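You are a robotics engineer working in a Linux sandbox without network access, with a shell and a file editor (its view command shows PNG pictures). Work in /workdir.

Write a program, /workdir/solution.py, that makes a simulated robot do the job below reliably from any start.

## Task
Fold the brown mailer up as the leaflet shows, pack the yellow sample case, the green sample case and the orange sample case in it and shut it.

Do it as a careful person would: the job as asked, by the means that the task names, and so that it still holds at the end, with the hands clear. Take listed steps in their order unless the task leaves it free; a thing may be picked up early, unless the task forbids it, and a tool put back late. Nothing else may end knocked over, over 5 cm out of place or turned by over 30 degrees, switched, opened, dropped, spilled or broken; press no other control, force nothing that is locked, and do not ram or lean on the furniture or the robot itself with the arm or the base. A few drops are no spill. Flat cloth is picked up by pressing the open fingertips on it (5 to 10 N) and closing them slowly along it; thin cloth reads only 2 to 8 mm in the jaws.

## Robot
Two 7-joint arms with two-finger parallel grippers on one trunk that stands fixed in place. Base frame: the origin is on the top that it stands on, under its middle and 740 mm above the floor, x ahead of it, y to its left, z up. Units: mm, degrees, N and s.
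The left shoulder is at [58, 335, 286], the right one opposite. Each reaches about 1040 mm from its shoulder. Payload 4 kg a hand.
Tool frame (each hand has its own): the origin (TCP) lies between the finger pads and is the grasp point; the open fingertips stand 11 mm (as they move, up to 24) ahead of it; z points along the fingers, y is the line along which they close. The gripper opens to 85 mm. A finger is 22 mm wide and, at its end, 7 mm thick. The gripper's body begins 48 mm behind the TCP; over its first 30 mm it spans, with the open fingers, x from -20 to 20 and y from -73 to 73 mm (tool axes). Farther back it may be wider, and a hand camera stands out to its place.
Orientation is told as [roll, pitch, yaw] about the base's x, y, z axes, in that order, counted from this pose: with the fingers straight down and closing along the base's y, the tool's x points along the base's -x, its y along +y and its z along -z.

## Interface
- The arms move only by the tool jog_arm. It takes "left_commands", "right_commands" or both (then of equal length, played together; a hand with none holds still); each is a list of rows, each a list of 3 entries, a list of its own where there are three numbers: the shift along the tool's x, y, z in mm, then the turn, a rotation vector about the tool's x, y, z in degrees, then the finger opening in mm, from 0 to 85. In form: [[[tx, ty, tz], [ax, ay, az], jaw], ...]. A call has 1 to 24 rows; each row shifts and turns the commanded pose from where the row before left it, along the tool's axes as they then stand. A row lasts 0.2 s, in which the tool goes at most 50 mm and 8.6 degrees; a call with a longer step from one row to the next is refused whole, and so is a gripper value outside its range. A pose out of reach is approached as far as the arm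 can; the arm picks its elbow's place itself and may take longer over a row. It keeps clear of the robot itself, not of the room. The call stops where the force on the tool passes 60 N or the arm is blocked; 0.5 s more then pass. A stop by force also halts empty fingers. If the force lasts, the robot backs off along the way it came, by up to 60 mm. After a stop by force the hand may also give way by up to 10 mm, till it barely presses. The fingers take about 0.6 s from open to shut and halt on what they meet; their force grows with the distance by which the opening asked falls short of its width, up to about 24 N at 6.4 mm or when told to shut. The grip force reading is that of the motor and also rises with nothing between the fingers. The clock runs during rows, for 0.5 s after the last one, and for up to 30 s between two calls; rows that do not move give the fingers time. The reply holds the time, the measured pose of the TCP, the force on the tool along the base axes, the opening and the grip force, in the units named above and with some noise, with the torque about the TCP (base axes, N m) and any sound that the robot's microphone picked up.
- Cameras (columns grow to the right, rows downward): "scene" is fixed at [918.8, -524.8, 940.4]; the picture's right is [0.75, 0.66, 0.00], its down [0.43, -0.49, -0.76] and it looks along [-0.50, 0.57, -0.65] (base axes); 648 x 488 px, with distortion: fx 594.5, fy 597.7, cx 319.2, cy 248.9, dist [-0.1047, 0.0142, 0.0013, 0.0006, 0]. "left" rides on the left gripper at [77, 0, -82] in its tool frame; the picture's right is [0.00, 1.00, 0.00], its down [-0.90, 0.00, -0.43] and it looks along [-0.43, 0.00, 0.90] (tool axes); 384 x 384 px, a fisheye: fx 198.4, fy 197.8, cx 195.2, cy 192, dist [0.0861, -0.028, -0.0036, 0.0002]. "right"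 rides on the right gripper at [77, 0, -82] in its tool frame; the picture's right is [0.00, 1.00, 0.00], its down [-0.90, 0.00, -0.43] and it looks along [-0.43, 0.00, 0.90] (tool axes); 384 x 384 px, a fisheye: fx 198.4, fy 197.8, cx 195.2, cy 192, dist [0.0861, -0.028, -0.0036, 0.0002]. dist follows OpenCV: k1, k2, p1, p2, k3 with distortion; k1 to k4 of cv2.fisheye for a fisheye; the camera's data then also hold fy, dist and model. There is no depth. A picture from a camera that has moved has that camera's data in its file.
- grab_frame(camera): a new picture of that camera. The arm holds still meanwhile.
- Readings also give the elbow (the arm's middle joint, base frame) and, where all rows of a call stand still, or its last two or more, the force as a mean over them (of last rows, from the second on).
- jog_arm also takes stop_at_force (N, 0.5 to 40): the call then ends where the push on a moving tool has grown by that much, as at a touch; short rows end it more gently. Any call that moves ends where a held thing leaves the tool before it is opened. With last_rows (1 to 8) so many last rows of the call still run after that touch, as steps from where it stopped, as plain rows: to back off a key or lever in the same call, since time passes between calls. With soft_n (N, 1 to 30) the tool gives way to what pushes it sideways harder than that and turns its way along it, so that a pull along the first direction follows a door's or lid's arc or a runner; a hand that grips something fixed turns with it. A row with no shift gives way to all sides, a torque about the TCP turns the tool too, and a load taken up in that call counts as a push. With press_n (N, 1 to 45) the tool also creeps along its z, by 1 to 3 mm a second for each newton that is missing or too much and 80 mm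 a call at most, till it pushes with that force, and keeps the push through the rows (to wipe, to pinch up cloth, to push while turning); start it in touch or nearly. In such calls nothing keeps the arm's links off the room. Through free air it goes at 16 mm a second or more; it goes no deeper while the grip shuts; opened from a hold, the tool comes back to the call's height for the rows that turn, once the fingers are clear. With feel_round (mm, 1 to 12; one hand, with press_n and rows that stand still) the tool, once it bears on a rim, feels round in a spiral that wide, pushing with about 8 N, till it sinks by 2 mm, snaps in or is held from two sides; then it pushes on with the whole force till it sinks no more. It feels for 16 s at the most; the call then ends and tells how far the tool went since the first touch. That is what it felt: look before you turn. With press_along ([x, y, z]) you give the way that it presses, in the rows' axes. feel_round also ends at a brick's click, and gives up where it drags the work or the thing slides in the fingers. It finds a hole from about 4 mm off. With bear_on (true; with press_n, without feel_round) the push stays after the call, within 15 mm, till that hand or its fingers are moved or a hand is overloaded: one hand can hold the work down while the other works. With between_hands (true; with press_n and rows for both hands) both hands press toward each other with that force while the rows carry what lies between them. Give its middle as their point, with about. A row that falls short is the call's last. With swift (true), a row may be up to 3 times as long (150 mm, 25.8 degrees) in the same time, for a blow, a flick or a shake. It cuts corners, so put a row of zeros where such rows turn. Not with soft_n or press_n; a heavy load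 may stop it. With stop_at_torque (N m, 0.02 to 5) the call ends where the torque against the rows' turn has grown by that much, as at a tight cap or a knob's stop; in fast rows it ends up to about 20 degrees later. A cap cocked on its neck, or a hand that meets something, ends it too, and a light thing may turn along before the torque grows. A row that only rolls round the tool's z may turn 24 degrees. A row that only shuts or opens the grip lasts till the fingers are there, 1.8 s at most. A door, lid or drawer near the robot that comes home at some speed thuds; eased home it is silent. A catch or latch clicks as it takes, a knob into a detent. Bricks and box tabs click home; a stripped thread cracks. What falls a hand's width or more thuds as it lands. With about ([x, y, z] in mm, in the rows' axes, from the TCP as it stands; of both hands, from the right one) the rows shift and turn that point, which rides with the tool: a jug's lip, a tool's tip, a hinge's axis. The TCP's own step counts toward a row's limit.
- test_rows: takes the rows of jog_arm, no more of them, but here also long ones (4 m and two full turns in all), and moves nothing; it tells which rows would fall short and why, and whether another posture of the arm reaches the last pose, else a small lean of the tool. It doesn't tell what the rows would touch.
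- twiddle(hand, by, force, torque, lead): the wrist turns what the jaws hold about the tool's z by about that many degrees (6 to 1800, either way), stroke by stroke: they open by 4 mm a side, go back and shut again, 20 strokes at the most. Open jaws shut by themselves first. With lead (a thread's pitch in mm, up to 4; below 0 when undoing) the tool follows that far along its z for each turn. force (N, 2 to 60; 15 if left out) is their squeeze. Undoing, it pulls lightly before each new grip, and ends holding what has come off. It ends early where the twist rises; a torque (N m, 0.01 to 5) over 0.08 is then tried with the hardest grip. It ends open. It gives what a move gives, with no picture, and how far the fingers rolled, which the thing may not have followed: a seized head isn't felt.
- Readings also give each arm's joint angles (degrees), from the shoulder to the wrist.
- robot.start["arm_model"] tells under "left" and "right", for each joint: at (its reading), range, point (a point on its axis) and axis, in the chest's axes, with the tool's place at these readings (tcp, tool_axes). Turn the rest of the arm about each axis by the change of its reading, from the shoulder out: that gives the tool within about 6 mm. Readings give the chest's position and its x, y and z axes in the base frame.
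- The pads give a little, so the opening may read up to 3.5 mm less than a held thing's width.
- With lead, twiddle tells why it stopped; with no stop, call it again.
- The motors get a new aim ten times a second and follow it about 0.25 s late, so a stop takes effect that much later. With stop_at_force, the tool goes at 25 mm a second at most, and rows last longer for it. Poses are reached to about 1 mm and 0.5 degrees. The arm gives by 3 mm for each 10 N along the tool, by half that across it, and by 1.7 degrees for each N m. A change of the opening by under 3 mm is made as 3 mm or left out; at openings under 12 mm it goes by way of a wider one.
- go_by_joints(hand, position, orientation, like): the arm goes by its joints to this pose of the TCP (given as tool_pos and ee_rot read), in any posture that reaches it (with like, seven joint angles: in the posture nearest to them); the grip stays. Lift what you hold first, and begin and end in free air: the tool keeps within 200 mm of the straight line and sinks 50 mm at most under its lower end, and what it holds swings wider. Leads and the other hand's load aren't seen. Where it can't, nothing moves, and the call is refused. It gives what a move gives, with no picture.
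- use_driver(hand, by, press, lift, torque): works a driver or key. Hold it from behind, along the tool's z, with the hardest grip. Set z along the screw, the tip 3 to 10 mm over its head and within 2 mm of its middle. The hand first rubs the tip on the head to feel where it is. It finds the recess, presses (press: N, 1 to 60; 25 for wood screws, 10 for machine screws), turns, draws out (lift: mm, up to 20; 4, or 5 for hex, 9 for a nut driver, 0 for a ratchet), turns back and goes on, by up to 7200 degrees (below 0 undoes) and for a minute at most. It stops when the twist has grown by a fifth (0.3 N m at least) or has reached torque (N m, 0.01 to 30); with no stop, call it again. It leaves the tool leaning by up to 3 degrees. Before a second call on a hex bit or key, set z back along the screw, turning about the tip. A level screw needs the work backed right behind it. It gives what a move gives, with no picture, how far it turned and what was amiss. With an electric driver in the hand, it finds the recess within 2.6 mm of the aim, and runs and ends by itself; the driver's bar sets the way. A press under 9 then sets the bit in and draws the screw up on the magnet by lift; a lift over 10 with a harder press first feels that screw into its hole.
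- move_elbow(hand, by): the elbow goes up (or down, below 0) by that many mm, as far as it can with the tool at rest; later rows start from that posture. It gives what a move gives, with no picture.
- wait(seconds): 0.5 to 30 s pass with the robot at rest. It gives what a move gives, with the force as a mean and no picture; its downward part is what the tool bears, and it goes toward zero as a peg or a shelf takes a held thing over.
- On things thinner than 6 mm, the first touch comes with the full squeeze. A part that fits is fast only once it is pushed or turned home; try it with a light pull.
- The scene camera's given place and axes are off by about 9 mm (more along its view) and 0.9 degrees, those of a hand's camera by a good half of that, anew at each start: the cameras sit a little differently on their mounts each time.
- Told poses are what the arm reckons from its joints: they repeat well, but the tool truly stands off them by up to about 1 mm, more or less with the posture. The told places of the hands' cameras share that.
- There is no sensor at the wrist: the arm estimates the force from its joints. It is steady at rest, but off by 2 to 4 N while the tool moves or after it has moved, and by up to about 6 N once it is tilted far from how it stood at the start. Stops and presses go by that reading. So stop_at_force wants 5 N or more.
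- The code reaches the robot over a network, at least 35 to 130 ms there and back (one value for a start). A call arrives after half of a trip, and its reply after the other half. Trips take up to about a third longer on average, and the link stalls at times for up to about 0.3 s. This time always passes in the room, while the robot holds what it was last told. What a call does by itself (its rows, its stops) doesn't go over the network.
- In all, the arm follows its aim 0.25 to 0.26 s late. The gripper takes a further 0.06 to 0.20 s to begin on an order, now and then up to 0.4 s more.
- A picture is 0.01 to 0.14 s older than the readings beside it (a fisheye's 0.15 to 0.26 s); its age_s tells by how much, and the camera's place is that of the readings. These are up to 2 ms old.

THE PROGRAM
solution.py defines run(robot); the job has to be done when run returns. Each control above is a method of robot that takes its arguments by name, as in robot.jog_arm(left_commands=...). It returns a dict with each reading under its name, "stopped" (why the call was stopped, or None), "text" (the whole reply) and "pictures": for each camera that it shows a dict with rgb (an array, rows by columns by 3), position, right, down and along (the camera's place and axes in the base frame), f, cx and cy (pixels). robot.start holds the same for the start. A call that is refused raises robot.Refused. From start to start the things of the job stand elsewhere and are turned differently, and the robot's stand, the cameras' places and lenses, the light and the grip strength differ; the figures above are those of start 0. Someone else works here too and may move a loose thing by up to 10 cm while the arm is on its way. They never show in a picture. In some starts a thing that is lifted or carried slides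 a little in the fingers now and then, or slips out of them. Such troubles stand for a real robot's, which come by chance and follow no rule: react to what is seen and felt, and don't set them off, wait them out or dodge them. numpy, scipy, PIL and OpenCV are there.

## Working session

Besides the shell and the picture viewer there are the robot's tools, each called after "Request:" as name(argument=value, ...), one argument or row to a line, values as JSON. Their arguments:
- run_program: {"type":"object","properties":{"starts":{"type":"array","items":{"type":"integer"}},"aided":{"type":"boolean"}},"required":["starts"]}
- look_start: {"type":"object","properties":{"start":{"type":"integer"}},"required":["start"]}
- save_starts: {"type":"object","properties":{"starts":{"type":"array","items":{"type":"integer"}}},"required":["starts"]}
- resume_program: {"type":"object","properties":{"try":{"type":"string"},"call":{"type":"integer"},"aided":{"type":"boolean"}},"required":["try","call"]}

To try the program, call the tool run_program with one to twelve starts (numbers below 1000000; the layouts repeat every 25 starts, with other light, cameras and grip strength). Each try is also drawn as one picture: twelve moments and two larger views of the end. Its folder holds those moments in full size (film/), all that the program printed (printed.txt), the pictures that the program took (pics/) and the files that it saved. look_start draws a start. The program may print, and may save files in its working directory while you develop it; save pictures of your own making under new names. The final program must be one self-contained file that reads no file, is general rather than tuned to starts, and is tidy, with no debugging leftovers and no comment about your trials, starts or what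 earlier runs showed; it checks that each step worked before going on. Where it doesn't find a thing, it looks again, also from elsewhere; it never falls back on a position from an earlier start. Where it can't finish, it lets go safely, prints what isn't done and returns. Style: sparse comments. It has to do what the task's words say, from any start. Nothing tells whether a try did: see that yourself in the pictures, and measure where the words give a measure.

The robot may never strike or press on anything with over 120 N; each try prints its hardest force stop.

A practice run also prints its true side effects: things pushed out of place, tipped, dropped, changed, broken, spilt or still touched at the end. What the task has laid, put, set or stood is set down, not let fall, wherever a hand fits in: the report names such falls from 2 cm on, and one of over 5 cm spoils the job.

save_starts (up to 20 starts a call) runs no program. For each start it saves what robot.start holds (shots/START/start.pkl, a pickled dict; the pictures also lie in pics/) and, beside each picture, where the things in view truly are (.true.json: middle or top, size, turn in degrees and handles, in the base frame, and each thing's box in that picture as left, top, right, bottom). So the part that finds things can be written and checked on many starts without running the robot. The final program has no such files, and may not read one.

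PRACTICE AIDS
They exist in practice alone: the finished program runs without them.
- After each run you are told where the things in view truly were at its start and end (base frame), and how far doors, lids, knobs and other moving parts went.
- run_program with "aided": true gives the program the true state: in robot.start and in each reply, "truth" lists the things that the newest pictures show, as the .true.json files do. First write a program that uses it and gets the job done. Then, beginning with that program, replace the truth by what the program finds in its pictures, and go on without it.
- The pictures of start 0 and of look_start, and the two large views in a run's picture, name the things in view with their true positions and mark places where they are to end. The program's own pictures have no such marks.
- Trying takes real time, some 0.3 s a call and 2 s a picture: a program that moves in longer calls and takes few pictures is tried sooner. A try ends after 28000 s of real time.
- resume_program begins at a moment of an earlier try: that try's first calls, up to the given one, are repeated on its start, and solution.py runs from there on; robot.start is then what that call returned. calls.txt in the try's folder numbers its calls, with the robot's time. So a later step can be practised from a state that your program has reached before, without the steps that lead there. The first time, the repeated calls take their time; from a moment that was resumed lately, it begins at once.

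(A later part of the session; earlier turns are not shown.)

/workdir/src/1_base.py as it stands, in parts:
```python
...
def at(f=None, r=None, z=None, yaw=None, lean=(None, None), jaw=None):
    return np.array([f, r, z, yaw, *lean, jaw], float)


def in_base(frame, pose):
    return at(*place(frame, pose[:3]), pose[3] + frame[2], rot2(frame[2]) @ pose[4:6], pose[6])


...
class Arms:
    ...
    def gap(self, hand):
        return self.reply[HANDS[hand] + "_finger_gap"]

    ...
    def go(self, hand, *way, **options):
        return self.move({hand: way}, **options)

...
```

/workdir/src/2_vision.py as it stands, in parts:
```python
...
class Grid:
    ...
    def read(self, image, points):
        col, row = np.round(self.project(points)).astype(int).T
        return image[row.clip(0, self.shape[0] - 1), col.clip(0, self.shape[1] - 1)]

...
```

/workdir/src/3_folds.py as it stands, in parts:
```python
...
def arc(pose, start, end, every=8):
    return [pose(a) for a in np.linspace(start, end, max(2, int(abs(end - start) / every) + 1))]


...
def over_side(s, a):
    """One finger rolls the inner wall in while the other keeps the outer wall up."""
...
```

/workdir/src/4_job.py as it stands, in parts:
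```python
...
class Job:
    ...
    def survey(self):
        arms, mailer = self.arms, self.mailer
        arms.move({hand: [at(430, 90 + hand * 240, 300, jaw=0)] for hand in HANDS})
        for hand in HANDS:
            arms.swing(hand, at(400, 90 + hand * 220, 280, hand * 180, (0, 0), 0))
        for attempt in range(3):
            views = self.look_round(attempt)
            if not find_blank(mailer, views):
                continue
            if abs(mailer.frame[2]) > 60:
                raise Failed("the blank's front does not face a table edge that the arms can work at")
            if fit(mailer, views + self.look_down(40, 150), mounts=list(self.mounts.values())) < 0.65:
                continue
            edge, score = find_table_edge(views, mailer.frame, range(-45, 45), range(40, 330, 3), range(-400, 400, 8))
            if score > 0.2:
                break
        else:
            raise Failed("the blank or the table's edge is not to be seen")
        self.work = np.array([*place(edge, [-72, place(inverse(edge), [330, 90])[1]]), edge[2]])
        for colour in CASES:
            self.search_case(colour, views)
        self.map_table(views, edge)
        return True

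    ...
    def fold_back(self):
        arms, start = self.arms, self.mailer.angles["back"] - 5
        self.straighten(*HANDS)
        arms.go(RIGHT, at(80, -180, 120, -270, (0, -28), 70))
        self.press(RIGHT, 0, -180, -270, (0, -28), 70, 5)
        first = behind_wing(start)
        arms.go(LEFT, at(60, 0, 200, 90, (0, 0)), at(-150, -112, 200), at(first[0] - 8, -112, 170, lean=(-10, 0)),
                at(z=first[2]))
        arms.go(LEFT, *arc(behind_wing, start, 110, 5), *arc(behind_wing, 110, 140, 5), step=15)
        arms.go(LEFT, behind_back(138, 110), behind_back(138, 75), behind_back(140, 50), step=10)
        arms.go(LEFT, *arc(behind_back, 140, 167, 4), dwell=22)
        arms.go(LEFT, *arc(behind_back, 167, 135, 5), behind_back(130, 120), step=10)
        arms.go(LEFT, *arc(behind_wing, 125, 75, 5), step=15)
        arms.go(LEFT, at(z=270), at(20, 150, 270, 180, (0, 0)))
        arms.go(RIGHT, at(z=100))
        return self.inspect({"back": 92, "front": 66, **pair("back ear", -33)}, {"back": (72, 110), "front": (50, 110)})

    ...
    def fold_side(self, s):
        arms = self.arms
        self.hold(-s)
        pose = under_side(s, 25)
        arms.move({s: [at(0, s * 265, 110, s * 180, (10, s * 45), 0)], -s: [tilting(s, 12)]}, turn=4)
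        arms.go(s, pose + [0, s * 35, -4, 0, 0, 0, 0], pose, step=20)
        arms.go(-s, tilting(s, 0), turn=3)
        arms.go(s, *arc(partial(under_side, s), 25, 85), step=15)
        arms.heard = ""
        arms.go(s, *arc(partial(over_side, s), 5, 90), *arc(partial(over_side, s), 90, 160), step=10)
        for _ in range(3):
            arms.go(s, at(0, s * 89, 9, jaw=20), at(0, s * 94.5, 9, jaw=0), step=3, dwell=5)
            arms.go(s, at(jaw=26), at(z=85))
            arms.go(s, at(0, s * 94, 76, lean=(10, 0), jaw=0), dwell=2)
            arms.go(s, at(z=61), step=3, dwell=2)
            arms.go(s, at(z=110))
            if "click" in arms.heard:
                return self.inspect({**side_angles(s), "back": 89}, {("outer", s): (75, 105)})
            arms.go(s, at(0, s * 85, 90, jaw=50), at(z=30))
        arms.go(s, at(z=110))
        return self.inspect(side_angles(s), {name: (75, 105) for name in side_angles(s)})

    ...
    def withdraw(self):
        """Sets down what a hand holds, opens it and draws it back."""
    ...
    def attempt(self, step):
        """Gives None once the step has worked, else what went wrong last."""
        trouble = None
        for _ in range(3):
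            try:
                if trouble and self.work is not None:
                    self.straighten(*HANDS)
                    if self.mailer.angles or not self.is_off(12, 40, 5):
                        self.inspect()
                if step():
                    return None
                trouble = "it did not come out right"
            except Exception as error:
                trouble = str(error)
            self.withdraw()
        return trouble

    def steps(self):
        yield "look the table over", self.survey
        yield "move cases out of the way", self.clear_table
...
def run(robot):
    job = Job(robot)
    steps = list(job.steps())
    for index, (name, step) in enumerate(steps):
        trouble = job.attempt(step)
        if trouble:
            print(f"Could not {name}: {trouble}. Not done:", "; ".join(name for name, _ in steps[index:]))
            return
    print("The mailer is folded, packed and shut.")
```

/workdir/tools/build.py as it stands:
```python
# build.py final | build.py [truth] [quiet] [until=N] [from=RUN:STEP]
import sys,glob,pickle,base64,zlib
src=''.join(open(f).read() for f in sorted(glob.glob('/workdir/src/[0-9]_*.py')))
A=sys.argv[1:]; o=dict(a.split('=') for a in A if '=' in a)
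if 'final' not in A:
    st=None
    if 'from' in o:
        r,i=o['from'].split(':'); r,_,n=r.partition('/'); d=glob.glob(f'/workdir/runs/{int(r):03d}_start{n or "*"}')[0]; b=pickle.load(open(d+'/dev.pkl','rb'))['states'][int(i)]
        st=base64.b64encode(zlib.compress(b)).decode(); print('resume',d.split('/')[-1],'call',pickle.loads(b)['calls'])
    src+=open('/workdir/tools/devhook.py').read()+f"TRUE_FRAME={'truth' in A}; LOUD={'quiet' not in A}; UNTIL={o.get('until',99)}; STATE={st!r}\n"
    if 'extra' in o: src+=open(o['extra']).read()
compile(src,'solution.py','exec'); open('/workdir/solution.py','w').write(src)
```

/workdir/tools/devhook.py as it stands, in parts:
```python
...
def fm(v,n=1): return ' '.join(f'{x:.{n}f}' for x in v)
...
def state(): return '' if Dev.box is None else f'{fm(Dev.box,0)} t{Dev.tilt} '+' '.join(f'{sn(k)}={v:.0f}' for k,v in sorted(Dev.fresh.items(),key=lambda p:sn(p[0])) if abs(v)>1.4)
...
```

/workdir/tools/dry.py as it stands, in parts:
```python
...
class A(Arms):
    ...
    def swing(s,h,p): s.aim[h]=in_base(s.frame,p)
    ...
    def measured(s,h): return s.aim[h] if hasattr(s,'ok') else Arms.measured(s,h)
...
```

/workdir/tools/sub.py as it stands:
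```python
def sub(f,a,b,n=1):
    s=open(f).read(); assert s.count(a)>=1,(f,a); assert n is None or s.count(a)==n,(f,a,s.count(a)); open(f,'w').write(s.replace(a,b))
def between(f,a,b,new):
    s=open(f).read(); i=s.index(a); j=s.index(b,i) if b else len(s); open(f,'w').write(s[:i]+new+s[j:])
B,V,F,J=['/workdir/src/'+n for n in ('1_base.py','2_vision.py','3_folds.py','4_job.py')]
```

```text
truly, at the end (base frame, mm): brown mailer left wall top middle [330.0, -3.0, 65.0], turned to 81.1 degrees (shut 90.0, open 0.0); brown mailer right wall top middle [324.0, 187.0, 65.0], turned to 85.6 degrees (shut 90.0, open 0.0); brown mailer left outer wall middle [330.0, -7.0, 33.0], turned to 89.6 degrees (shut 90.0, open 0.0); brown mailer left lid wing middle [329.0, 6.0, 40.0], turned to 93.2 degrees (shut 90.0, open 0.0); brown mailer right outer wall middle [324.0, 190.0, 33.0], turned to 89.6 degrees (shut 90.0, open 0.0); brown mailer right lid wing middle [323.0, 177.0, 40.0], turned to 93.9 degrees (shut 90.0, open 0.0); brown mailer left inner wall middle [330.0, 1.0, 35.0], turned to 98.2 degrees (shut 90.0, open 0.0); brown mailer right inner wall middle [324.0, 183.0, 34.0], turned to 93.8 degrees (shut 90.0, open 0.0); brown mailer lid middle [327.0, 92.0, 63.0], turned to 90.5 degrees (shut 90.0, open 0.0); brown mailer back wall middle [274.0, 90.0, 33.0], turned to 91.2 degrees (shut 90.0, open 0.0); brown mailer front wall middle [381.0, 94.0, 33.0], turned to 89.2 degrees (shut 90.0, open 0.0); red cord reel middle [260.0, -375.0, 15.0], turned 90.0 degrees; rod knob middle [150.0, -380.0, 11.0], turned -90.0 degrees; blue cord reel middle [230.0, -475.0, 15.0], turned 90.0 degrees
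truly, parts that move: brown mailer left front ear turns from 90 (shut) to 0 (open) degrees: -0 at the start, -17.6 to 160.1 on the way, 89.5 at the end; brown mailer front wall turns from 90 (shut) to 0 (open) degrees: 0 at the start, -0.1 to 142.9 on the way, 89.2 at the end; brown mailer left inner wall turns from 90 (shut) to 0 (open) degrees: 0 at the start, 0 to 108.9 on the way, 98.2 at the end; brown mailer left wall top turns from 90 (shut) to 0 (open) degrees: 0 at the start, -0.4 to 99 on the way, 81.1 at the end; brown mailer left outer wall turns from 90 (shut) to 0 (open) degrees: -0 at the start, -0 to 90.4 on the way, 89.6 at the end; brown mailer right front ear turns from 90 (shut) to 0 (open) degrees: -0 at the start, -17.6 to 156.1 on the way, 89.5 at the end; brown mailer left back ear turns from 90 (shut) to 0 (open) degrees: 0 at the start, -69.6 to 156.2 on the way, 89.5 at the end; brown mailer right outer wall turns from 90 (shut) to 0 (open) degrees: -0 at the start, -0 to 90.4 on the way, 89.6 at the end
DONE

start 87: the program ran to its end; ended at 766 s after 344 calls; force stops 0; side effects: none; picture: runs/057_start87/film.png
truly, at the start (base frame, mm): brown mailer middle [235.0, 12.0, 2.0], turned 65.0 degrees; yellow sample case middle [246.0, -252.0, 9.0], turned 54.0 degrees; brown mailer inside top [232.0, 14.0, 3.0], turned 65.0 degrees; green sample case middle [23.0, -168.0, 9.0], turned -62.0 degrees; orange sample case middle [179.0, 393.0, 9.0], turned 128.0 degrees; brown mailer right inner wall middle [320.0, 192.0, 2.0], turned to 0.0 degrees (shut 90.0, open 0.0); brown mailer right wall top middle [305.0, 161.0, 2.0], turned to 0.0 degrees (shut 90.0, open 0.0); brown mailer right front ear middle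 [362.0, 84.0, 2.0], turned to -0.0 degrees (shut 90.0, open 0.0); brown mailer right outer wall middle [290.0, 130.0, 2.0], turned to -0.0 degrees (shut 90.0, open 0.0); brown mailer right back ear middle [210.0, 155.0, 2.0], turned to 0.0 degrees (shut 90.0, open 0.0); brown mailer left front ear middle [261.0, -131.0, 2.0], turned to -0.0 degrees (shut 90.0, open 0.0); brown mailer front wall middle [312.0, -24.0, 2.0], turned to 0.0 degrees (shut 90.0, open 0.0); brown mailer right lid wing middle [128.0, 184.0, 2.0], turned to 0.0 degrees (shut 90.0, open 0.0); brown mailer left outer wall middle [180.0, -106.0, 2.0], turned to -0.0 degrees (shut 90.0, open 0.0); brown mailer back wall middle [158.0, 48.0, 2.0], turned to -0.0 degrees (shut 90.0, open 0.0); red cord reel middle [260.0, -375.0, 15.0], turned 90.0 degrees
truly, at the end (base frame, mm): brown mailer left wall top middle [333.0, -9.0, 65.0], turned to 81.7 degrees (shut 90.0, open 0.0); brown mailer right wall top middle [329.0, 182.0, 65.0], turned to 85.6 degrees (shut 90.0, open 0.0); brown mailer left lid wing middle [332.0, 0.0, 40.0], turned to 91.8 degrees (shut 90.0, open 0.0); brown mailer left outer wall middle [333.0, -12.0, 33.0], turned to 89.6 degrees (shut 90.0, open 0.0); brown mailer right lid wing middle [328.0, 173.0, 40.0], turned to 92.5 degrees (shut 90.0, open 0.0); brown mailer right outer wall middle [329.0, 185.0, 33.0], turned to 89.6 degrees (shut 90.0, open 0.0); brown mailer left inner wall middle [333.0, -5.0, 35.0], turned to 97.6 degrees (shut 90.0, open 0.0); brown mailer right inner wall middle [329.0, 178.0, 34.0], turned to 93.7 degrees (shut 90.0, open 0.0); brown mailer lid middle [330.0, 87.0, 63.0], turned to 90.1 degrees (shut 90.0, open 0.0); brown mailer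 back wall middle [277.0, 86.0, 33.0], turned to 91.1 degrees (shut 90.0, open 0.0); brown mailer tuck flap middle [382.0, 88.0, 34.0], turned to 89.6 degrees (shut 90.0, open 0.0); brown mailer front wall middle [385.0, 88.0, 33.0], turned to 89.2 degrees (shut 90.0, open 0.0); red cord reel middle [260.0, -375.0, 15.0], turned 90.0 degrees; rod knob middle [150.0, -380.0, 11.0], turned -90.0 degrees; blue cord reel middle [230.0, -475.0, 15.0], turned 90.0 degrees
truly, parts that move: brown mailer right inner wall turns from 90 (shut) to 0 (open) degrees: 0 at the start, 0 to 109.1 on the way, 93.7 at the end; brown mailer right wall top turns from 90 (shut) to 0 (open) degrees: 0 at the start, 0 to 98.6 on the way, 85.6 at the end; brown mailer right front ear turns from 90 (shut) to 0 (open) degrees: -0 at the start, -16.2 to 159.2 on the way, 89.5 at the end; brown mailer right outer wall turns from 90 (shut) to 0 (open) degrees: -0 at the start, -0.1 to 90.4 on the way, 89.6 at the end; brown mailer right back ear turns from 90 (shut) to 0 (open) degrees: 0 at the start, -68.2 to 162.7 on the way, 89.5 at the end; brown mailer left front ear turns from 90 (shut) to 0 (open) degrees: -0 at the start, -16.2 to 158.7 on the way, 89.5 at the end; brown mailer front wall turns from 90 (shut) to 0 (open) degrees: 0 at the start, 0 to 142.4 on the way, 89.2 at the end; brown mailer right lid wing turns from 90 (shut) to 0 (open) degrees: 0 at the start, 0 to 159.2 on the way, 92.5 at the end
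DONE

start 94: the program ran to its end; ended at 728 s after 322 calls; force stops 0; side effects: none; picture: runs/057_start94/film.png
truly, at the start (base frame, mm): brown mailer middle [190.0, 36.0, 2.0], turned 89.0 degrees; yellow sample case middle [180.0, -294.0, 9.0], turned 15.0 degrees; brown mailer inside top [186.0, 36.0, 3.0], turned 89.0 degrees; green sample case middle [68.0, -193.0, 9.0], turned -164.0 degrees; orange sample case middle [191.0, 365.0, 9.0], turned 26.0 degrees; brown mailer right front ear middle [277.0, 153.0, 2.0], turned to -0.0 degrees (shut 90.0, open 0.0); brown mailer front wall middle [276.0, 34.0, 2.0], turned to 0.0 degrees (shut 90.0, open 0.0); brown mailer left front ear middle [272.0, -85.0, 2.0], turned to -0.0 degrees (shut 90.0, open 0.0); brown mailer right outer wall middle [193.0, 166.0, 2.0], turned to -0.0 degrees (shut 90.0, open 0.0); brown mailer right wall top middle [193.0, 200.0, 2.0], turned to 0.0 degrees (shut 90.0, open 0.0); brown mailer right inner wall middle [194.0, 235.0, 2.0], turned to 0.0 degrees (shut 90.0, open 0.0); brown mailer left inner wall middle [187.0, -163.0, 2.0], turned to 0.0 degrees (shut 90.0, open 0.0); brown mailer left wall top middle [187.0, -129.0, 2.0], turned to 0.0 degrees (shut 90.0, open 0.0); brown mailer left outer wall middle [188.0, -94.0, 2.0], turned to -0.0 degrees (shut 90.0, open 0.0); red cord reel middle [260.0, -425.0, 15.0], turned 90.0 degrees
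truly, at the end (base frame, mm): brown mailer left wall top middle [340.0, -8.0, 65.0], turned to 81.5 degrees (shut 90.0, open 0.0); brown mailer right wall top middle [329.0, 182.0, 65.0], turned to 83.6 degrees (shut 90.0, open 0.0); brown mailer left outer wall middle [340.0, -11.0, 33.0], turned to 89.6 degrees (shut 90.0, open 0.0); brown mailer left lid wing middle [338.0, 1.0, 40.0], turned to 92.9 degrees (shut 90.0, open 0.0); brown mailer left inner wall middle [339.0, -4.0, 35.0], turned to 97.8 degrees (shut 90.0, open 0.0); brown mailer right lid wing middle [329.0, 173.0, 40.0], turned to 91.1 degrees (shut 90.0, open 0.0); brown mailer right outer wall middle [329.0, 185.0, 33.0], turned to 89.6 degrees (shut 90.0, open 0.0); brown mailer right inner wall middle [329.0, 178.0, 34.0], turned to 95.7 degrees (shut 90.0, open 0.0); brown mailer lid middle [334.0, 87.0, 63.0], turned to 90.5 degrees (shut 90.0, open 0.0); brown mailer back wall middle [281.0, 84.0, 33.0], turned to 91.1 degrees (shut 90.0, open 0.0); brown mailer tuck flap middle [386.0, 90.0, 33.0], turned to 89.1 degrees (shut 90.0, open 0.0); brown mailer front wall middle [389.0, 90.0, 33.0], turned to 89.2 degrees (shut 90.0, open 0.0); red cord reel middle [260.0, -425.0, 15.0], turned 90.0 degrees; rod knob middle [150.0, -430.0, 11.0], turned -90.0 degrees
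truly, parts that move: brown mailer right front ear turns from 90 (shut) to 0 (open) degrees: -0 at the start, -12.3 to 155.3 on the way, 89.5 at the end; brown mailer front wall turns from 90 (shut) to 0 (open) degrees: 0 at the start, 0 to 140.9 on the way, 89.2 at the end; brown mailer left front ear turns from 90 (shut) to 0 (open) degrees: -0 at the start, -12.3 to 161.6 on the way, 89.5 at the end; brown mailer right outer wall turns from 90 (shut) to 0 (open) degrees: -0 at the start, -0 to 90.2 on the way, 89.6 at the end; brown mailer right wall top turns from 90 (shut) to 0 (open) degrees: 0 at the start, 0 to 98.2 on the way, 83.6 at the end; brown mailer right inner wall turns from 90 (shut) to 0 (open) degrees: 0 at the start, -0.1 to 109 on the way, 95.7 at the end; brown mailer left inner wall turns from 90 (shut) to 0 (open) degrees: 0 at the start, 0 to 108.5 on the way, 97.8 at the end; brown mailer left wall top turns from 90 (shut) to 0 (open) degrees: 0 at the start, -0.4 to 98.6 on the way, 81.5 at the end
DONE

start 91: the program ran to its end; ended at 745 s after 326 calls; force stops 0; side effects: none; picture: runs/057_start91/film.png
truly, at the start (base frame, mm): brown mailer middle [212.0, 74.0, 2.0], turned 62.0 degrees; yellow sample case middle [255.0, -215.0, 9.0], turned -144.0 degrees; brown mailer inside top [208.0, 76.0, 3.0], turned 62.0 degrees; green sample case middle [106.0, -217.0, 9.0], turned 77.0 degrees; orange sample case middle [209.0, 365.0, 9.0], turned 146.0 degrees; brown mailer right inner wall middle [307.0, 249.0, 2.0], turned to 0.0 degrees (shut 90.0, open 0.0); brown mailer right wall top middle [291.0, 219.0, 2.0], turned to 0.0 degrees (shut 90.0, open 0.0); brown mailer right front ear middle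 [343.0, 138.0, 2.0], turned to -0.0 degrees (shut 90.0, open 0.0); brown mailer right outer wall middle [274.0, 188.0, 2.0], turned to -0.0 degrees (shut 90.0, open 0.0); brown mailer right back ear middle [195.0, 218.0, 2.0], turned to 0.0 degrees (shut 90.0, open 0.0); brown mailer front wall middle [287.0, 33.0, 2.0], turned to 0.0 degrees (shut 90.0, open 0.0); brown mailer left front ear middle [229.0, -71.0, 2.0], turned to -0.0 degrees (shut 90.0, open 0.0); brown mailer right lid wing middle [115.0, 251.0, 2.0], turned to 0.0 degrees (shut 90.0, open 0.0); red cord reel middle [260.0, -425.0, 15.0], turned 90.0 degrees; brown mailer back wall middle [137.0, 115.0, 2.0], turned to -0.0 degrees (shut 90.0, open 0.0)
truly, at the end (base frame, mm): brown mailer left wall top middle [324.0, -6.0, 65.0], turned to 83.4 degrees (shut 90.0, open 0.0); brown mailer right wall top middle [321.0, 185.0, 65.0], turned to 87.5 degrees (shut 90.0, open 0.0); brown mailer left lid wing middle [323.0, 3.0, 40.0], turned to 92.1 degrees (shut 90.0, open 0.0); brown mailer left outer wall middle [324.0, -9.0, 33.0], turned to 89.6 degrees (shut 90.0, open 0.0); brown mailer right lid wing middle [320.0, 176.0, 40.0], turned to 92.3 degrees (shut 90.0, open 0.0); brown mailer right outer wall middle [321.0, 188.0, 33.0], turned to 89.6 degrees (shut 90.0, open 0.0); brown mailer left inner wall middle [324.0, -2.0, 34.0], turned to 95.9 degrees (shut 90.0, open 0.0); brown mailer right inner wall middle [321.0, 181.0, 34.0], turned to 91.8 degrees (shut 90.0, open 0.0); brown mailer lid middle [322.0, 90.0, 63.0], turned to 90.5 degrees (shut 90.0, open 0.0); brown mailer back wall middle [269.0, 89.0, 33.0], turned to 91.1 degrees (shut 90.0, open 0.0); brown mailer front wall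 middle [377.0, 90.0, 33.0], turned to 89.2 degrees (shut 90.0, open 0.0); red cord reel middle [260.0, -425.0, 15.0], turned 90.0 degrees; rod knob middle [150.0, -430.0, 11.0], turned -90.0 degrees
truly, parts that move: brown mailer right inner wall turns from 90 (shut) to 0 (open) degrees: 0 at the start, -0.1 to 108.9 on the way, 91.8 at the end; brown mailer right wall top turns from 90 (shut) to 0 (open) degrees: 0 at the start, 0 to 98.3 on the way, 87.5 at the end; brown mailer right front ear turns from 90 (shut) to 0 (open) degrees: -0 at the start, -17 to 157.4 on the way, 89.5 at the end; brown mailer right outer wall turns from 90 (shut) to 0 (open) degrees: -0 at the start, -0 to 90.3 on the way, 89.6 at the end; brown mailer right back ear turns from 90 (shut) to 0 (open) degrees: 0 at the start, -68.7 to 162.8 on the way, 89.5 at the end; brown mailer front wall turns from 90 (shut) to 0 (open) degrees: 0 at the start, -0.1 to 142.6 on the way, 89.2 at the end; brown mailer left front ear turns from 90 (shut) to 0 (open) degrees: -0 at the start, -17 to 157.7 on the way, 89.5 at the end; brown mailer right lid wing turns from 90 (shut) to 0 (open) degrees: 0 at the start, 0 to 159.8 on the way, 92.3 at the end
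DONE

start 97: the program ran to its end; ended at 768 s after 341 calls; force stops 0; side effects: none; picture: runs/057_start97/film.png
truly, at the start (base frame, mm): brown mailer middle [212.0, 52.0, 2.0], turned 95.0 degrees; yellow sample case middle [207.0, -273.0, 9.0], turned -35.0 degrees; brown mailer inside top [208.0, 52.0, 3.0], turned 95.0 degrees; green sample case middle [118.0, -183.0, 9.0], turned -175.0 degrees; orange sample case middle [173.0, 348.0, 9.0], turned 93.0 degrees; brown mailer right front ear middle [285.0, 178.0, 2.0], turned to -0.0 degrees (shut 90.0, open 0.0); brown mailer front wall middle [297.0, 60.0, 2.0], turned to 0.0 degrees (shut 90.0, open 0.0); brown mailer right outer wall middle [200.0, 182.0, 2.0], turned to -0.0 degrees (shut 90.0, open 0.0); red cord reel middle [260.0, -375.0, 15.0], turned 90.0 degrees; brown mailer left front ear middle [307.0, -58.0, 2.0], turned to -0.0 degrees (shut 90.0, open 0.0); brown mailer right wall top middle [197.0, 217.0, 2.0], turned to 0.0 degrees (shut 90.0, open 0.0); brown mailer right inner wall middle [194.0, 251.0, 2.0], turned to 0.0 degrees (shut 90.0, open 0.0); brown mailer left inner wall middle [230.0, -146.0, 2.0], turned to 0.0 degrees (shut 90.0, open 0.0); brown mailer left wall top middle [227.0, -112.0, 2.0], turned to 0.0 degrees (shut 90.0, open 0.0); brown mailer left outer wall middle [224.0, -77.0, 2.0], turned to -0.0 degrees (shut 90.0, open 0.0)
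truly, at the end (base frame, mm): brown mailer middle [340.0, 88.0, 2.0], turned 93.0 degrees; brown mailer left wall top middle [345.0, -7.0, 65.0], turned to 82.8 degrees (shut 90.0, open 0.0); brown mailer right wall top middle [334.0, 183.0, 65.0], turned to 83.5 degrees (shut 90.0, open 0.0); brown mailer left outer wall middle [345.0, -10.0, 33.0], turned to 89.6 degrees (shut 90.0, open 0.0); brown mailer left lid wing middle [343.0, 3.0, 40.0], turned to 93.6 degrees (shut 90.0, open 0.0); brown mailer right lid wing middle [334.0, 174.0, 40.0], turned to 92.3 degrees (shut 90.0, open 0.0); brown mailer right outer wall middle [334.0, 187.0, 33.0], turned to 89.6 degrees (shut 90.0, open 0.0); brown mailer left inner wall middle [344.0, -3.0, 34.0], turned to 96.5 degrees (shut 90.0, open 0.0); brown mailer right inner wall middle [335.0, 179.0, 34.0], turned to 95.8 degrees (shut 90.0, open 0.0); brown mailer lid middle [339.0, 88.0, 63.0], turned to 90.4 degrees (shut 90.0, open 0.0); brown mailer back wall middle [286.0, 85.0, 33.0], turned to 91.0 degrees (shut 90.0, open 0.0); brown mailer tuck flap middle [391.0, 91.0, 34.0], turned to 89.2 degrees (shut 90.0, open 0.0); brown mailer front wall middle [394.0, 91.0, 33.0], turned to 89.3 degrees (shut 90.0, open 0.0); red cord reel middle [260.0, -375.0, 15.0], turned 90.0 degrees; rod knob middle [150.0, -380.0, 11.0], turned -90.0 degrees; blue cord reel middle [230.0, -475.0, 15.0], turned 90.0 degrees
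truly, parts that move: brown mailer right front ear turns from 90 (shut) to 0 (open) degrees: -0 at the start, -13.2 to 157.9 on the way, 89.5 at the end; brown mailer front wall turns from 90 (shut) to 0 (open) degrees: 0 at the start, 0 to 141.3 on the way, 89.3 at the end; brown mailer right outer wall turns from 90 (shut) to 0 (open) degrees: -0 at the start, -0 to 90.4 on the way, 89.6 at the end; brown mailer left front ear turns from 90 (shut) to 0 (open) degrees: -0 at the start, -13.2 to 158.7 on the way, 89.5 at the end; brown mailer right wall top turns from 90 (shut) to 0 (open) degrees: 0 at the start, 0 to 98.4 on the way, 83.5 at the end; brown mailer right inner wall turns from 90 (shut) to 0 (open) degrees: 0 at the start, 0 to 109.9 on the way, 95.8 at the end; brown mailer left inner wall turns from 90 (shut) to 0 (open) degrees: 0 at the start, 0 to 110.2 on the way, 96.5 at the end; brown mailer left wall top turns from 90 (shut) to 0 (open) degrees: 0 at the start, -0.3 to 98.7 on the way, 82.8 at the end
DONE
```

```bash
cd /workdir && cp -r src src_bak057 && for d in runs/057_*; do echo "$(basename $d): $(grep '^8 square' $d/log.txt | grep -o 'B=[0-9]*') $(grep -A12 '== 9 lock' $d/log.txt | grep -c click) $(grep -E '^  (yellow|green|orange) v' $d/log.txt | sed -E 's/ err .* true/ /; s/ None true/ N/' | awk '{k=substr($1,1,1); p=$3" "$4; if(last[k]!=p) printf "%s%s(%s) ", k,$2,p; last[k]=p}') $(grep -c 'held thing' $d/log.txt) picks $(grep -c picked $d/log.txt)"; done; grep -h 'held thing' runs/05[457]_*/log.txt | cut -c1-70 | awk '{print $3,$4,$5,$6,$7,$8}' | sort | uniq -c; for d in runs/05[457]_*; do awk -v d=$(basename $d) '/^== /{s=$2} /held thing/{if(s!=5)print d,s,$0}' $d/log.txt | cut -c1-110; done; grep -h 'band' runs/057_*/log.txt | grep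 -E 'z(8|9|10)[0-9] ' | awk '{print $4,$5,$7,$8,$9,$10,$11}' | sort -n | sed -n '1,3p;$p'
```

```text
057_start75: B=92 1 yv0(159 -75) gv0(65 -137) ov0(317 378) yv31(170 -120) gv37(101 -120) ov42(341 390)  0 picks 6
057_start80: B=90 1 yv0(300 -273) gv0(68 -224) ov0(155 286) gv35(118 -172) ov45(181 189)  2 picks 5
057_start83: B=89 1 yv0(275 -212) gv0(-5 -197) ov0(265 447) gv33(60 -175) ov39(N 265) ov40(265 447)  1 picks 3
057_start87: B=91 1 yv0(246 -252) gv0(23 -168) ov0(179 393) gv37(94 -160) ov43(230 403)  0 picks 5
057_start89: B=92 1 yv0(43 -202) gv0(335 -124) ov0(221 451) yv37(109 -178) gv43(339 -200) ov49(222 449)  1 picks 5
057_start91: B=88 1 yv0(255 -215) gv0(106 -217) ov0(209 365)  1 picks 3
057_start94: B=91 1 yv0(180 -294) gv0(68 -193) ov0(191 365) gv35(91 -159)  1 picks 4
057_start96:  0  0 picks 0
057_start97: B=90 1 yv0(207 -273) gv0(118 -183) ov0(173 348) ov40(118 267) ov45(180 188)  0 picks 4
057_start99: B=91 1 yv0(226 -257) gv0(101 -221) ov0(325 333) yv33(319 -250) ov47(340 371)  1 picks 4
      6 stopped in row 1 (right hand):
     10 stopped in row 2 (right hand):
      1 stopped in row 20 (right hand):
      1 stopped in row 8 (right hand):
      1 stopped in row 9 (left hand):
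054_start65 12   call 248 stopped in row 8 (right hand): the held thing left the tool; the commanded pose is n
055_start61 13   call 235 stopped in row 9 (left hand): the held thing left the tool; the commanded pose is no
057_start80 12   call 195 stopped in row 20 (right hand): the held thing left the tool; the commanded pose is 
-4.2 -0.8 -0.1 -0.4 0 z89 t0
-2.0 -0.8 1.1 -1.1 0 z93 t0
-0.9 -6.4 2.3 -0.9 0 z89 t1
4.9 -0.8 2.5 -0.8 0 z88 t2
```

```bash
cd /workdir && for d in runs/049_* runs/05[457]_*; do echo "$(basename $d): $(grep -A30 '== 5 fold' $d/log.txt | grep 'fit' | grep ' L=' | head -1 | grep -o 'B=.*') | $(grep -A40 '== 7 fold' $d/log.txt | grep -B3 '== 8' | grep fit | grep -o 'B=[0-9/]*') | $(grep -A8 '== 8 sq' $d/log.txt | grep -E '^[0-9]+ [0-9]+s' | head -3 | grep -o ' B=[0-9]*' | tr -d '\n') $(grep -A12 '== 8 sq' $d/log.txt | grep fit | head -1| sed 's/.*err//')"; done; tools/lg 055_start61 'call 235' 12;  tools/lg 057_start80 'call 195' 14
```

```text
049_start26: B=94/93 L=1/2 T=-1/-0 | B=74/71 |  B=71 B=92 B=92  0.8 -0.4 0.7 t0 F=90/90 B=93/92 L=0/2 T=-0/-0
049_start53: B=93/93 L=3/2 T=-2/-0 | B=75/72 |  B=72 B=92 B=92  -0.2 -1.5 0.1 t0 F=90/90 B=94/92 L=-0/1 T=-0/-0
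049_start56: B=93/93 L=1/2 T=-1/-0 | B=73/71 |  B=71 B=92 B=92  0.7 -0.4 -0.3 t0 F=90/90 B=92/90 L=-0/1 T=-0/-0
049_start60: B=94/93 L=1/2 T=-2/0 | B=75/72 |  B=72 B=92 B=92  2.5 -0.7 -0.3 t0 F=90/90 B=93/92 L=0/1 T=85/0
049_start62: B=93/93 L=3/2 T=-2/-0 | B=75/72 |  B=74 B=92 B=91  -1.0 -3.1 0.2 t0 F=89/89 B=91/90 L=-0/1 T=-0/-0
049_start63: B=94/93 L=1/2 T=-1/1 | B=75/73 |  B=73 B=92 B=92  0.0 0.3 -0.2 t1 F=89/89 B=92/91 L=-1/1 T=-0/0
049_start65: B=94/93 L=2/2 T=-2/-0 | B=74/71 |  B=71 B=92 B=92  -0.6 -0.3 0.5 t0 F=90/90 B=94/92 L=-1/1 T=-0/-0
049_start67: B=94/93 L=1/2 T=-1/-0 | B=75/73 |  B=74 B=92 B=92  0.2 -1.6 0.3 t0 F=90/90 B=92/90 L=-1/1 T=-1/-0
049_start68:  | B=74/72 |  B=72 B=92 B=92  -0.1 -0.3 0.4 t0 F=90/89 B=93/92 L=0/1 T=-0/-0
049_start69: B=93/93 L=1/2 T=-1/0 | B=74/71 |  B=71 B=92 B=92  0.4 -0.6 0.1 t0 F=90/90 B=93/92 L=0/1 T=0/0
049_start70: B=94/93 L=1/2 T=-2/-0 | B=74/71 |  B=71 B=92 B=92  -1.0 -1.3 -0.1 t0 F=90/90 B=94/92 L=-0/1 T=-0/-0
049_start73: B=94/94 L=2/2 T=-2/-0 | B=77/75 |  B=76 B=92 B=91  1.0 -0.5 -0.1 t0 F=90/90 B=91/90 L=-1/1 T=-1/-0
054_start63: B=94/93 L=0/2 | B=76/74 |  B=75 B=92 B=91  -0.9 0.9 0.3 t1 F=89/89 B=91/90 L=-1/1
054_start65: B=94/93 L=1/2 | B=74/71 |  B=71 B=92 B=92  -0.3 -0.3 0.1 t1 F=90/89 B=93/92 L=-1/1
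055_start52: B=94/93 L=0/2 | B=77/74 |  B=75 B=92 B=92  -0.6 -0.1 0.4 t0 F=89/90 B=93/91 L=-2/1
055_start54: B=94/93 L=0/2 | B=76/72 |  B=72 B=92 B=92  -0.9 0.1 0.4 t0 F=89/90 B=94/92 L=-0/2
055_start57: B=94/93 L=0/2 | B=74/72 |  B=72 B=92 B=92  0.1 -0.4 0.8 t1 F=89/89 B=93/92 L=-1/1
055_start59: B=94/93 L=1/2 | B=77/74 |  B=75 B=92 B=91  1.3 -1.7 0.3 t0 F=90/90 B=90/89 L=-1/1
055_start60: B=95/94 L=0/2 | B=76/73 |  B=74 B=92 B=91  1.2 -0.2 0.7 t0 F=90/90 B=92/90 L=-1/1
055_start61: B=95/94 L=0/2 | B=75/72 |  B=72 B=92 B=92  0.7 0.2 0.4 t0 F=89/90 B=94/92 L=-1/2
055_start66:  | B=75/73 |  B=73 B=92 B=92  1.2 -1.0 -0.3 t1 F=90/89 B=93/92 L=-0/1
055_start68: B=94/93 L=0/2 | B=75/72 |  B=73 B=92 B=92  -0.1 -0.8 -0.0 t0 F=90/90 B=93/91 L=-0/1
055_start72: B=94/93 L=-0/2 | B=75/72 |  B=72 B=92 B=92  0.6 -0.9 0.4 t0 F=90/90 B=94/92 L=-1/1
055_start73: B=94/93 L=0/2 | B=78/74 |  B=75 B=92 B=92  0.8 -0.1 0.6 t0 F=90/90 B=92/91 L=-1/1
057_start75: B=94/93 L=1/2 | B=75/72 |  B=72 B=92 B=92  0.2 -0.5 -0.1 t0 F=89/90 B=93/92 L=-1/0
057_start80: B=95/94 L=1/2 | B=76/73 |  B=74 B=92 B=91  1.1 -0.2 0.0 t0 F=89/90 B=92/90 L=-2/0
057_start83: B=94/93 L=0/2 | B=76/74 |  B=75 B=92 B=91  -0.3 -0.2 0.8 t1 F=90/89 B=90/89 L=-2/0
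057_start87: B=94/93 L=0/2 | B=74/71 |  B=71 B=91 B=91  0.4 -1.6 0.9 t0 F=90/90 B=93/91 L=-1/0
057_start89: B=94/94 L=1/2 | B=75/71 |  B=71 B=92 B=92  0.3 -1.8 -0.3 t0 F=90/90 B=93/92 L=-1/0
057_start91: B=94/93 L=0/2 | B=78/76 |  B=78 B=92 B=90  0.9 -1.1 0.6 t1 F=89/89 B=89/88 L=-2/0
057_start94: B=94/93 L=1/2 | B=75/73 |  B=73 B=92 B=92  0.7 0.9 0.4 t0 F=90/90 B=92/91 L=-1/0
057_start96:  |  |  
057_start97: B=94/93 L=-0/2 | B=75/72 |  B=73 B=92 B=91  0.5 0.1 0.6 t1 F=90/89 B=91/90 L=-1/0
057_start99: B=94/93 L=1/2 | B=75/72 |  B=72 B=91 B=91  0.2 0.0 0.3 t0 F=90/90 B=93/91 L=-1/0
  call 235 stopped in row 9 (left hand): the held thing left the tool; the commanded pose is now the measured one 
235 515s l(323 316 103) F(-1 -2 -2) g36  | 332 88 2 t0 B=91
236 518s l(332 88 109) F(-2 -1 -3) g36  | 332 88 2 t0 B=91 F=90
237 519s l(339 89 154) F(-1 -1 -3) g0  | 332 88 2 t0 B=91 F=90
  band yellow v43 -10.9 55.8 true -12.4 56.5 5 z12 t0
  band green v43 -4.9 -56.8 true -6.8 -58.8 -4 z12 t0
239 522s l(361 290 204) F(-1 -2 -2) g0  | 332 88 2 t0
240 523s l(362 290 304) F(-3 -1 -3) g0  | 332 88 2 t0
241 524s l(349 310 304) F(-3 -1 -2) g0  | 332 88 2 t0
242 526s l(320 255 284) F(0 -2 -3) g0 r(320 -85 284) F(-1 -0 1) g0  | 332 88 2 t0
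245 530s l(190 284 283) F(-2 2 -2) g0 r(190 -115 284) F(-1 1 1) g0  | 332 88 2 t0
  orange v44 err 1.5 1.0 -1.4 true 313 328 5 9 0
  call 195 stopped in row 20 (right hand): the held thing left the tool; the commanded pose is now the measured one 
195 454s r(122 -170 64) F(-1 -0 1) g66  | 333 91 1 t0
196 455s r(122 -170 64) F(-1 -0 2) g66  | 333 91 1 t0
197 456s r(122 -170 64) F(-1 -1 2) g66  | 333 91 1 t0
198 458s r(122 -171 294) F(-1 -0 -0) g66  | 333 91 1 t0
199 460s r(126 -172 299) F(-1 0 0) g0  | 333 91 1 t0
200 462s r(349 -130 304) F(-1 -1 1) g0  | 333 91 1 t0
201 463s l(319 256 283) F(1 1 0) g0 r(320 -85 284) F(0 -1 2) g0  | 333 91 1 t0
204 467s l(189 286 283) F(1 0 -0) g0 r(190 -115 284) F(1 -1 1) g0  | 333 91 1 t0
  green v35 err 0.6 -0.3 0.9 true 118 -172 78 9 0
207 470s l(380 331 303) F(0 -0 1) g0  | 333 91 1 t0
208 471s r(191 -115 304) F(1 -0 0) g0  | 333 91 1 t0
209 480s r(120 -169 295) F(2 0 0) g0  | 333 91 1 t0
test 'every row is in reach'
```

```bash
cd /workdir && for d in runs/05[57]_*; do echo "$(basename $d): $(awk '/^== /{s=$2;n=0} /^[0-9]+ [0-9]+s /{if(s==9||s==10){ if(/ g(2[6-9]|3[0-9]) /&&!m[s]){m[s]=1;n=0}; n++; if(/click/){match($0,/[lr]\([^)]*\) F\([^)]*\) g[0-9]+/); printf "%s:%s  ",s,substr($0,RSTART,RLENGTH)}}}' $d/log.txt)"; done | cut -c1-170
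```

```text
055_start52: 9:r(331 -7 91) F(-3 -1 15) g0  10:l(326 181 91) F(-7 1 20) g0  
055_start54: 9:r(329 -3 92) F(-2 -2 17) g0  10:l(327 185 91) F(-5 -0 19) g0  
055_start57: 9:r(332 -4 92) F(-2 -3 16) g0  10:l(325 182 91) F(-4 1 20) g0  
055_start59: 9:r(328 -6 92) F(-5 -2 17) g0  10:l(329 184 91) F(-3 -1 20) g0  
055_start60: 9:r(337 -1 92) F(-1 0 16) g0  10:l(333 189 91) F(-3 2 22) g0  
055_start61: 9:r(340 -4 91) F(-3 -1 15) g0  10:l(332 182 91) F(-7 -2 20) g0  
055_start66: 
055_start68: 9:r(332 -8 91) F(-2 -1 14) g0  10:l(323 178 91) F(-2 0 20) g0  
055_start72: 9:r(335 -2 91) F(-3 0 15) g0  10:l(327 184 91) F(-3 0 22) g0  
055_start73: 9:r(332 -5 91) F(-2 0 13) g0  10:l(336 182 91) F(-1 0 19) g0  
057_start75: 9:r(332 -1 91) F(-1 -1 16) g0  10:l(326 186 91) F(-2 -1 22) g0  
057_start80: 9:r(336 -3 92) F(-2 -1 18) g0  10:l(334 184 91) F(-3 0 19) g0  
057_start83: 9:r(332 -4 91) F(-2 -1 16) g0  10:l(325 183 91) F(-2 1 17) g0  
057_start87: 9:r(332 -6 91) F(-2 -1 16) g0  10:l(330 181 91) F(-4 1 19) g0  
057_start89: 9:r(335 -4 91) F(-4 -1 16) g0  10:l(340 183 91) F(-3 -0 21) g0  
057_start91: 9:r(327 -4 91) F(-2 0 18) g0  10:l(324 183 91) F(-4 0 22) g0  
057_start94: 9:r(336 -4 91) F(-3 1 14) g0  10:l(329 182 91) F(-3 -1 19) g0  
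057_start96: 
057_start97: 9:r(340 -5 91) F(-2 -6 15) g0  10:l(332 182 91) F(-4 1 20) g0  
057_start99: 9:r(331 -2 92) F(-2 0 14) g0  10:l(324 185 91) F(-3 -1 20) g0  
```

```bash
cd /workdir && cat > tools/x_lock.py <<'E'
def PATCH(job):
    arms=job.arms; s=-1
    arms.aim[s]=in_base(arms.frame,over_side(s,160)); arms.aim[-s]=arms.measured(-s); arms.aim[-s][6]=0
    def p(t): print(t,fm(arms.measured(s)[:3],0),fm(arms.reply['right_contact_force'],0),arms.gap(s),arms.heard,state())
    arms.go(s, at(0, s * 89, 16, jaw=20), at(0, s * 94.5, 16, jaw=0), step=3, dwell=5); p('pinch')
    arms.go(s, at(z=7), step=3, dwell=2); p('down')
    arms.go(s, at(jaw=26), at(z=85)); p('open')
    arms.go(s, at(0, s * 94, 76, lean=(10, 0), jaw=0), dwell=2)
    arms.go(s, at(z=61), step=3, dwell=2); p('press')
    arms.go(s, at(z=110)); p('up')
    raise SystemExit
E
python3 tools/build.py quiet from=55/66:9 until=9 extra=tools/x_lock.py
```

```text
resume 055_start66 call 154
```

Request:
resume_program(
  try="055_start66",
  call=159,
  aided=true,
)

```text
start 66: the program ran to its end; ended at 402 s after 6 calls; force stops 0; side effects: mailer front is still touched; picture: runs/058_start66/film.png
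truly, at the start (base frame, mm): brown mailer middle [212.0, 74.0, 2.0], turned 62.0 degrees; yellow sample case middle [255.0, -215.0, 9.0], turned -144.0 degrees; brown mailer inside top [208.0, 76.0, 3.0], turned 62.0 degrees; green sample case middle [106.0, -217.0, 9.0], turned 77.0 degrees; orange sample case middle [209.0, 365.0, 9.0], turned 146.0 degrees; brown mailer right inner wall middle [307.0, 249.0, 2.0], turned to 0.0 degrees (shut 90.0, open 0.0); brown mailer right wall top middle [291.0, 219.0, 2.0], turned to 0.0 degrees (shut 90.0, open 0.0); brown mailer right front ear middle [343.0, 138.0, 2.0], turned to -0.0 degrees (shut 90.0, open 0.0); brown mailer left front ear middle [229.0, -71.0, 2.0], turned to -0.0 degrees (shut 90.0, open 0.0); brown mailer right outer wall middle [274.0, 188.0, 2.0], turned to -0.0 degrees (shut 90.0, open 0.0); brown mailer front wall middle [287.0, 33.0, 2.0], turned to 0.0 degrees (shut 90.0, open 0.0); brown mailer right back ear middle [195.0, 218.0, 2.0], turned to 0.0 degrees (shut 90.0, open 0.0); brown mailer left outer wall middle [150.0, -41.0, 2.0], turned to -0.0 degrees (shut 90.0, open 0.0); brown mailer left wall top middle [133.0, -71.0, 2.0], turned to 0.0 degrees (shut 90.0, open 0.0); red cord reel middle [260.0, -425.0, 15.0], turned 90.0 degrees; brown mailer left inner wall middle [117.0, -101.0, 2.0], turned to 0.0 degrees (shut 90.0, open 0.0)
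truly, at the end (base frame, mm): brown mailer middle [329.0, 91.0, 2.0], turned 90.0 degrees; yellow sample case middle [255.0, -215.0, 9.0], turned -144.0 degrees; brown mailer inside top [325.0, 91.0, 3.0], turned 90.0 degrees; green sample case middle [106.0, -217.0, 9.0], turned 77.0 degrees; orange sample case middle [209.0, 365.0, 9.0], turned 146.0 degrees; brown mailer front wall middle [384.0, 91.0, 33.0], turned to 89.5 degrees (shut 90.0, open 0.0); brown mailer right front ear middle [360.0, 186.0, 32.0], turned to 89.6 degrees (shut 90.0, open 0.0); brown mailer left inner wall middle [328.0, -33.0, 68.0], turned to 65.0 degrees (shut 90.0, open 0.0); brown mailer left lid wing middle [260.0, -19.0, 116.0], turned to 3.3 degrees (shut 90.0, open 0.0); brown mailer right back ear middle [295.0, 183.0, 35.0], turned to 96.9 degrees (shut 90.0, open 0.0); brown mailer left wall top middle [328.0, -57.0, 46.0], turned to 36.1 degrees (shut 90.0, open 0.0); brown mailer left front ear middle [359.0, -4.0, 32.0], turned to 89.4 degrees (shut 90.0, open 0.0); brown mailer left back ear middle [294.0, -5.0, 35.0], turned to 87.7 degrees (shut 90.0, open 0.0); brown mailer right outer wall middle [330.0, 221.0, 2.0], turned to 0.4 degrees (shut 90.0, open 0.0); brown mailer left outer wall middle [329.0, -32.0, 22.0], turned to 39.8 degrees (shut 90.0, open 0.0); brown mailer lid middle [259.0, 91.0, 116.0], turned to 0.1 degrees (shut 90.0, open 0.0)
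truly, parts that move: brown mailer right inner wall turns from 90 (shut) to 0 (open) degrees: 0 at the start, 0 to 0 on the way, 0 at the end; brown mailer right wall top turns from 90 (shut) to 0 (open) degrees: 0 at the start, 0 to 1 on the way, 1 at the end; brown mailer right front ear turns from 90 (shut) to 0 (open) degrees: -0 at the start, -0 to 89.7 on the way, 89.6 at the end; brown mailer left front ear turns from 90 (shut) to 0 (open) degrees: -0 at the start, -0 to 93.7 on the way, 89.4 at the end; brown mailer right outer wall turns from 90 (shut) to 0 (open) degrees: -0 at the start, -0 to 10.5 on the way, 0.4 at the end; brown mailer front wall turns from 90 (shut) to 0 (open) degrees: 0 at the start, 0 to 91.3 on the way, 89.5 at the end; brown mailer right back ear turns from 90 (shut) to 0 (open) degrees: 0 at the start, 0 to 96.9 on the way, 96.9 at the end; brown mailer left outer wall turns from 90 (shut) to 0 (open) degrees: -0 at the start, -0 to 90.2 on the way, 39.8 at the end
pinch 330 -4 15 -1 -1 -5 9.2  330 90 0 t2 B=82 F=91 be+=97 be-=90 fe+=90 fe-=90 i-=115 o-=90 t-=65 w-=3
down 330 -4 11 -3 -3 9 9.2  330 92 0 t1 B=82 F=91 be+=97 be-=90 fe+=90 fe-=90 i-=114 o-=90 t-=66 w-=3
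open 331 -5 85 -1 1 -2 26.0  330 91 0 t0 F=90 be+=97 be-=88 fe+=90 fe-=89 i-=66 o-=51 t-=36 w-=3
press 330 -4 61 -1 1 0 0.0  329 91 0 t0 B=82 F=90 be+=97 be-=88 fe+=90 fe-=89 i-=83 o-=28 t-=43 w-=3
up 330 -4 111 -1 1 -1 0.0  329 91 0 t0 F=90 be+=97 be-=88 fe+=90 fe-=89 i-=65 o-=40 t-=36 w-=3
```

```bash
cd /workdir && python3 - <<'E'
exec(open('/workdir/tools/sub.py').read())
sub(J,'arc(behind_back, 140, 167, 4)','arc(behind_back, 140, 165, 4)')
sub(J,'arc(behind_back, 167, 135, 5)','arc(behind_back, 165, 135, 5)')
sub(J,'''        arms.go(s, *arc(partial(under_side, s), 25, 85), step=15)
''','''        # The wall brushes past the lid's wing here, which takes a slow hand.
        arms.go(s, *arc(partial(under_side, s), 25, 60), *arc(partial(under_side, s), 60, 85, 2), step=15)
''')
sub(J,'''at(430, 90 + hand * 240, 300, jaw=0)''','''at(430, 90 + hand * 240, 330, jaw=0)''')
sub(J,'''arms.swing(hand, at(400, 90 + hand * 220, 280, hand * 180, (0, 0), 0))''','''arms.swing(hand, at(400, 90 + hand * 220, 330, hand * 180, (0, 0), 0))''')
sub(J,'''                if trouble and self.work is not None:
''','''                if trouble:
''')
sub(J,'''            self.withdraw()
        return trouble
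''','''            self.withdraw()
            if self.bare is None:
                break
        return trouble
''')
E
python3 tools/build.py quiet until=10
```

```text
(no output)
```

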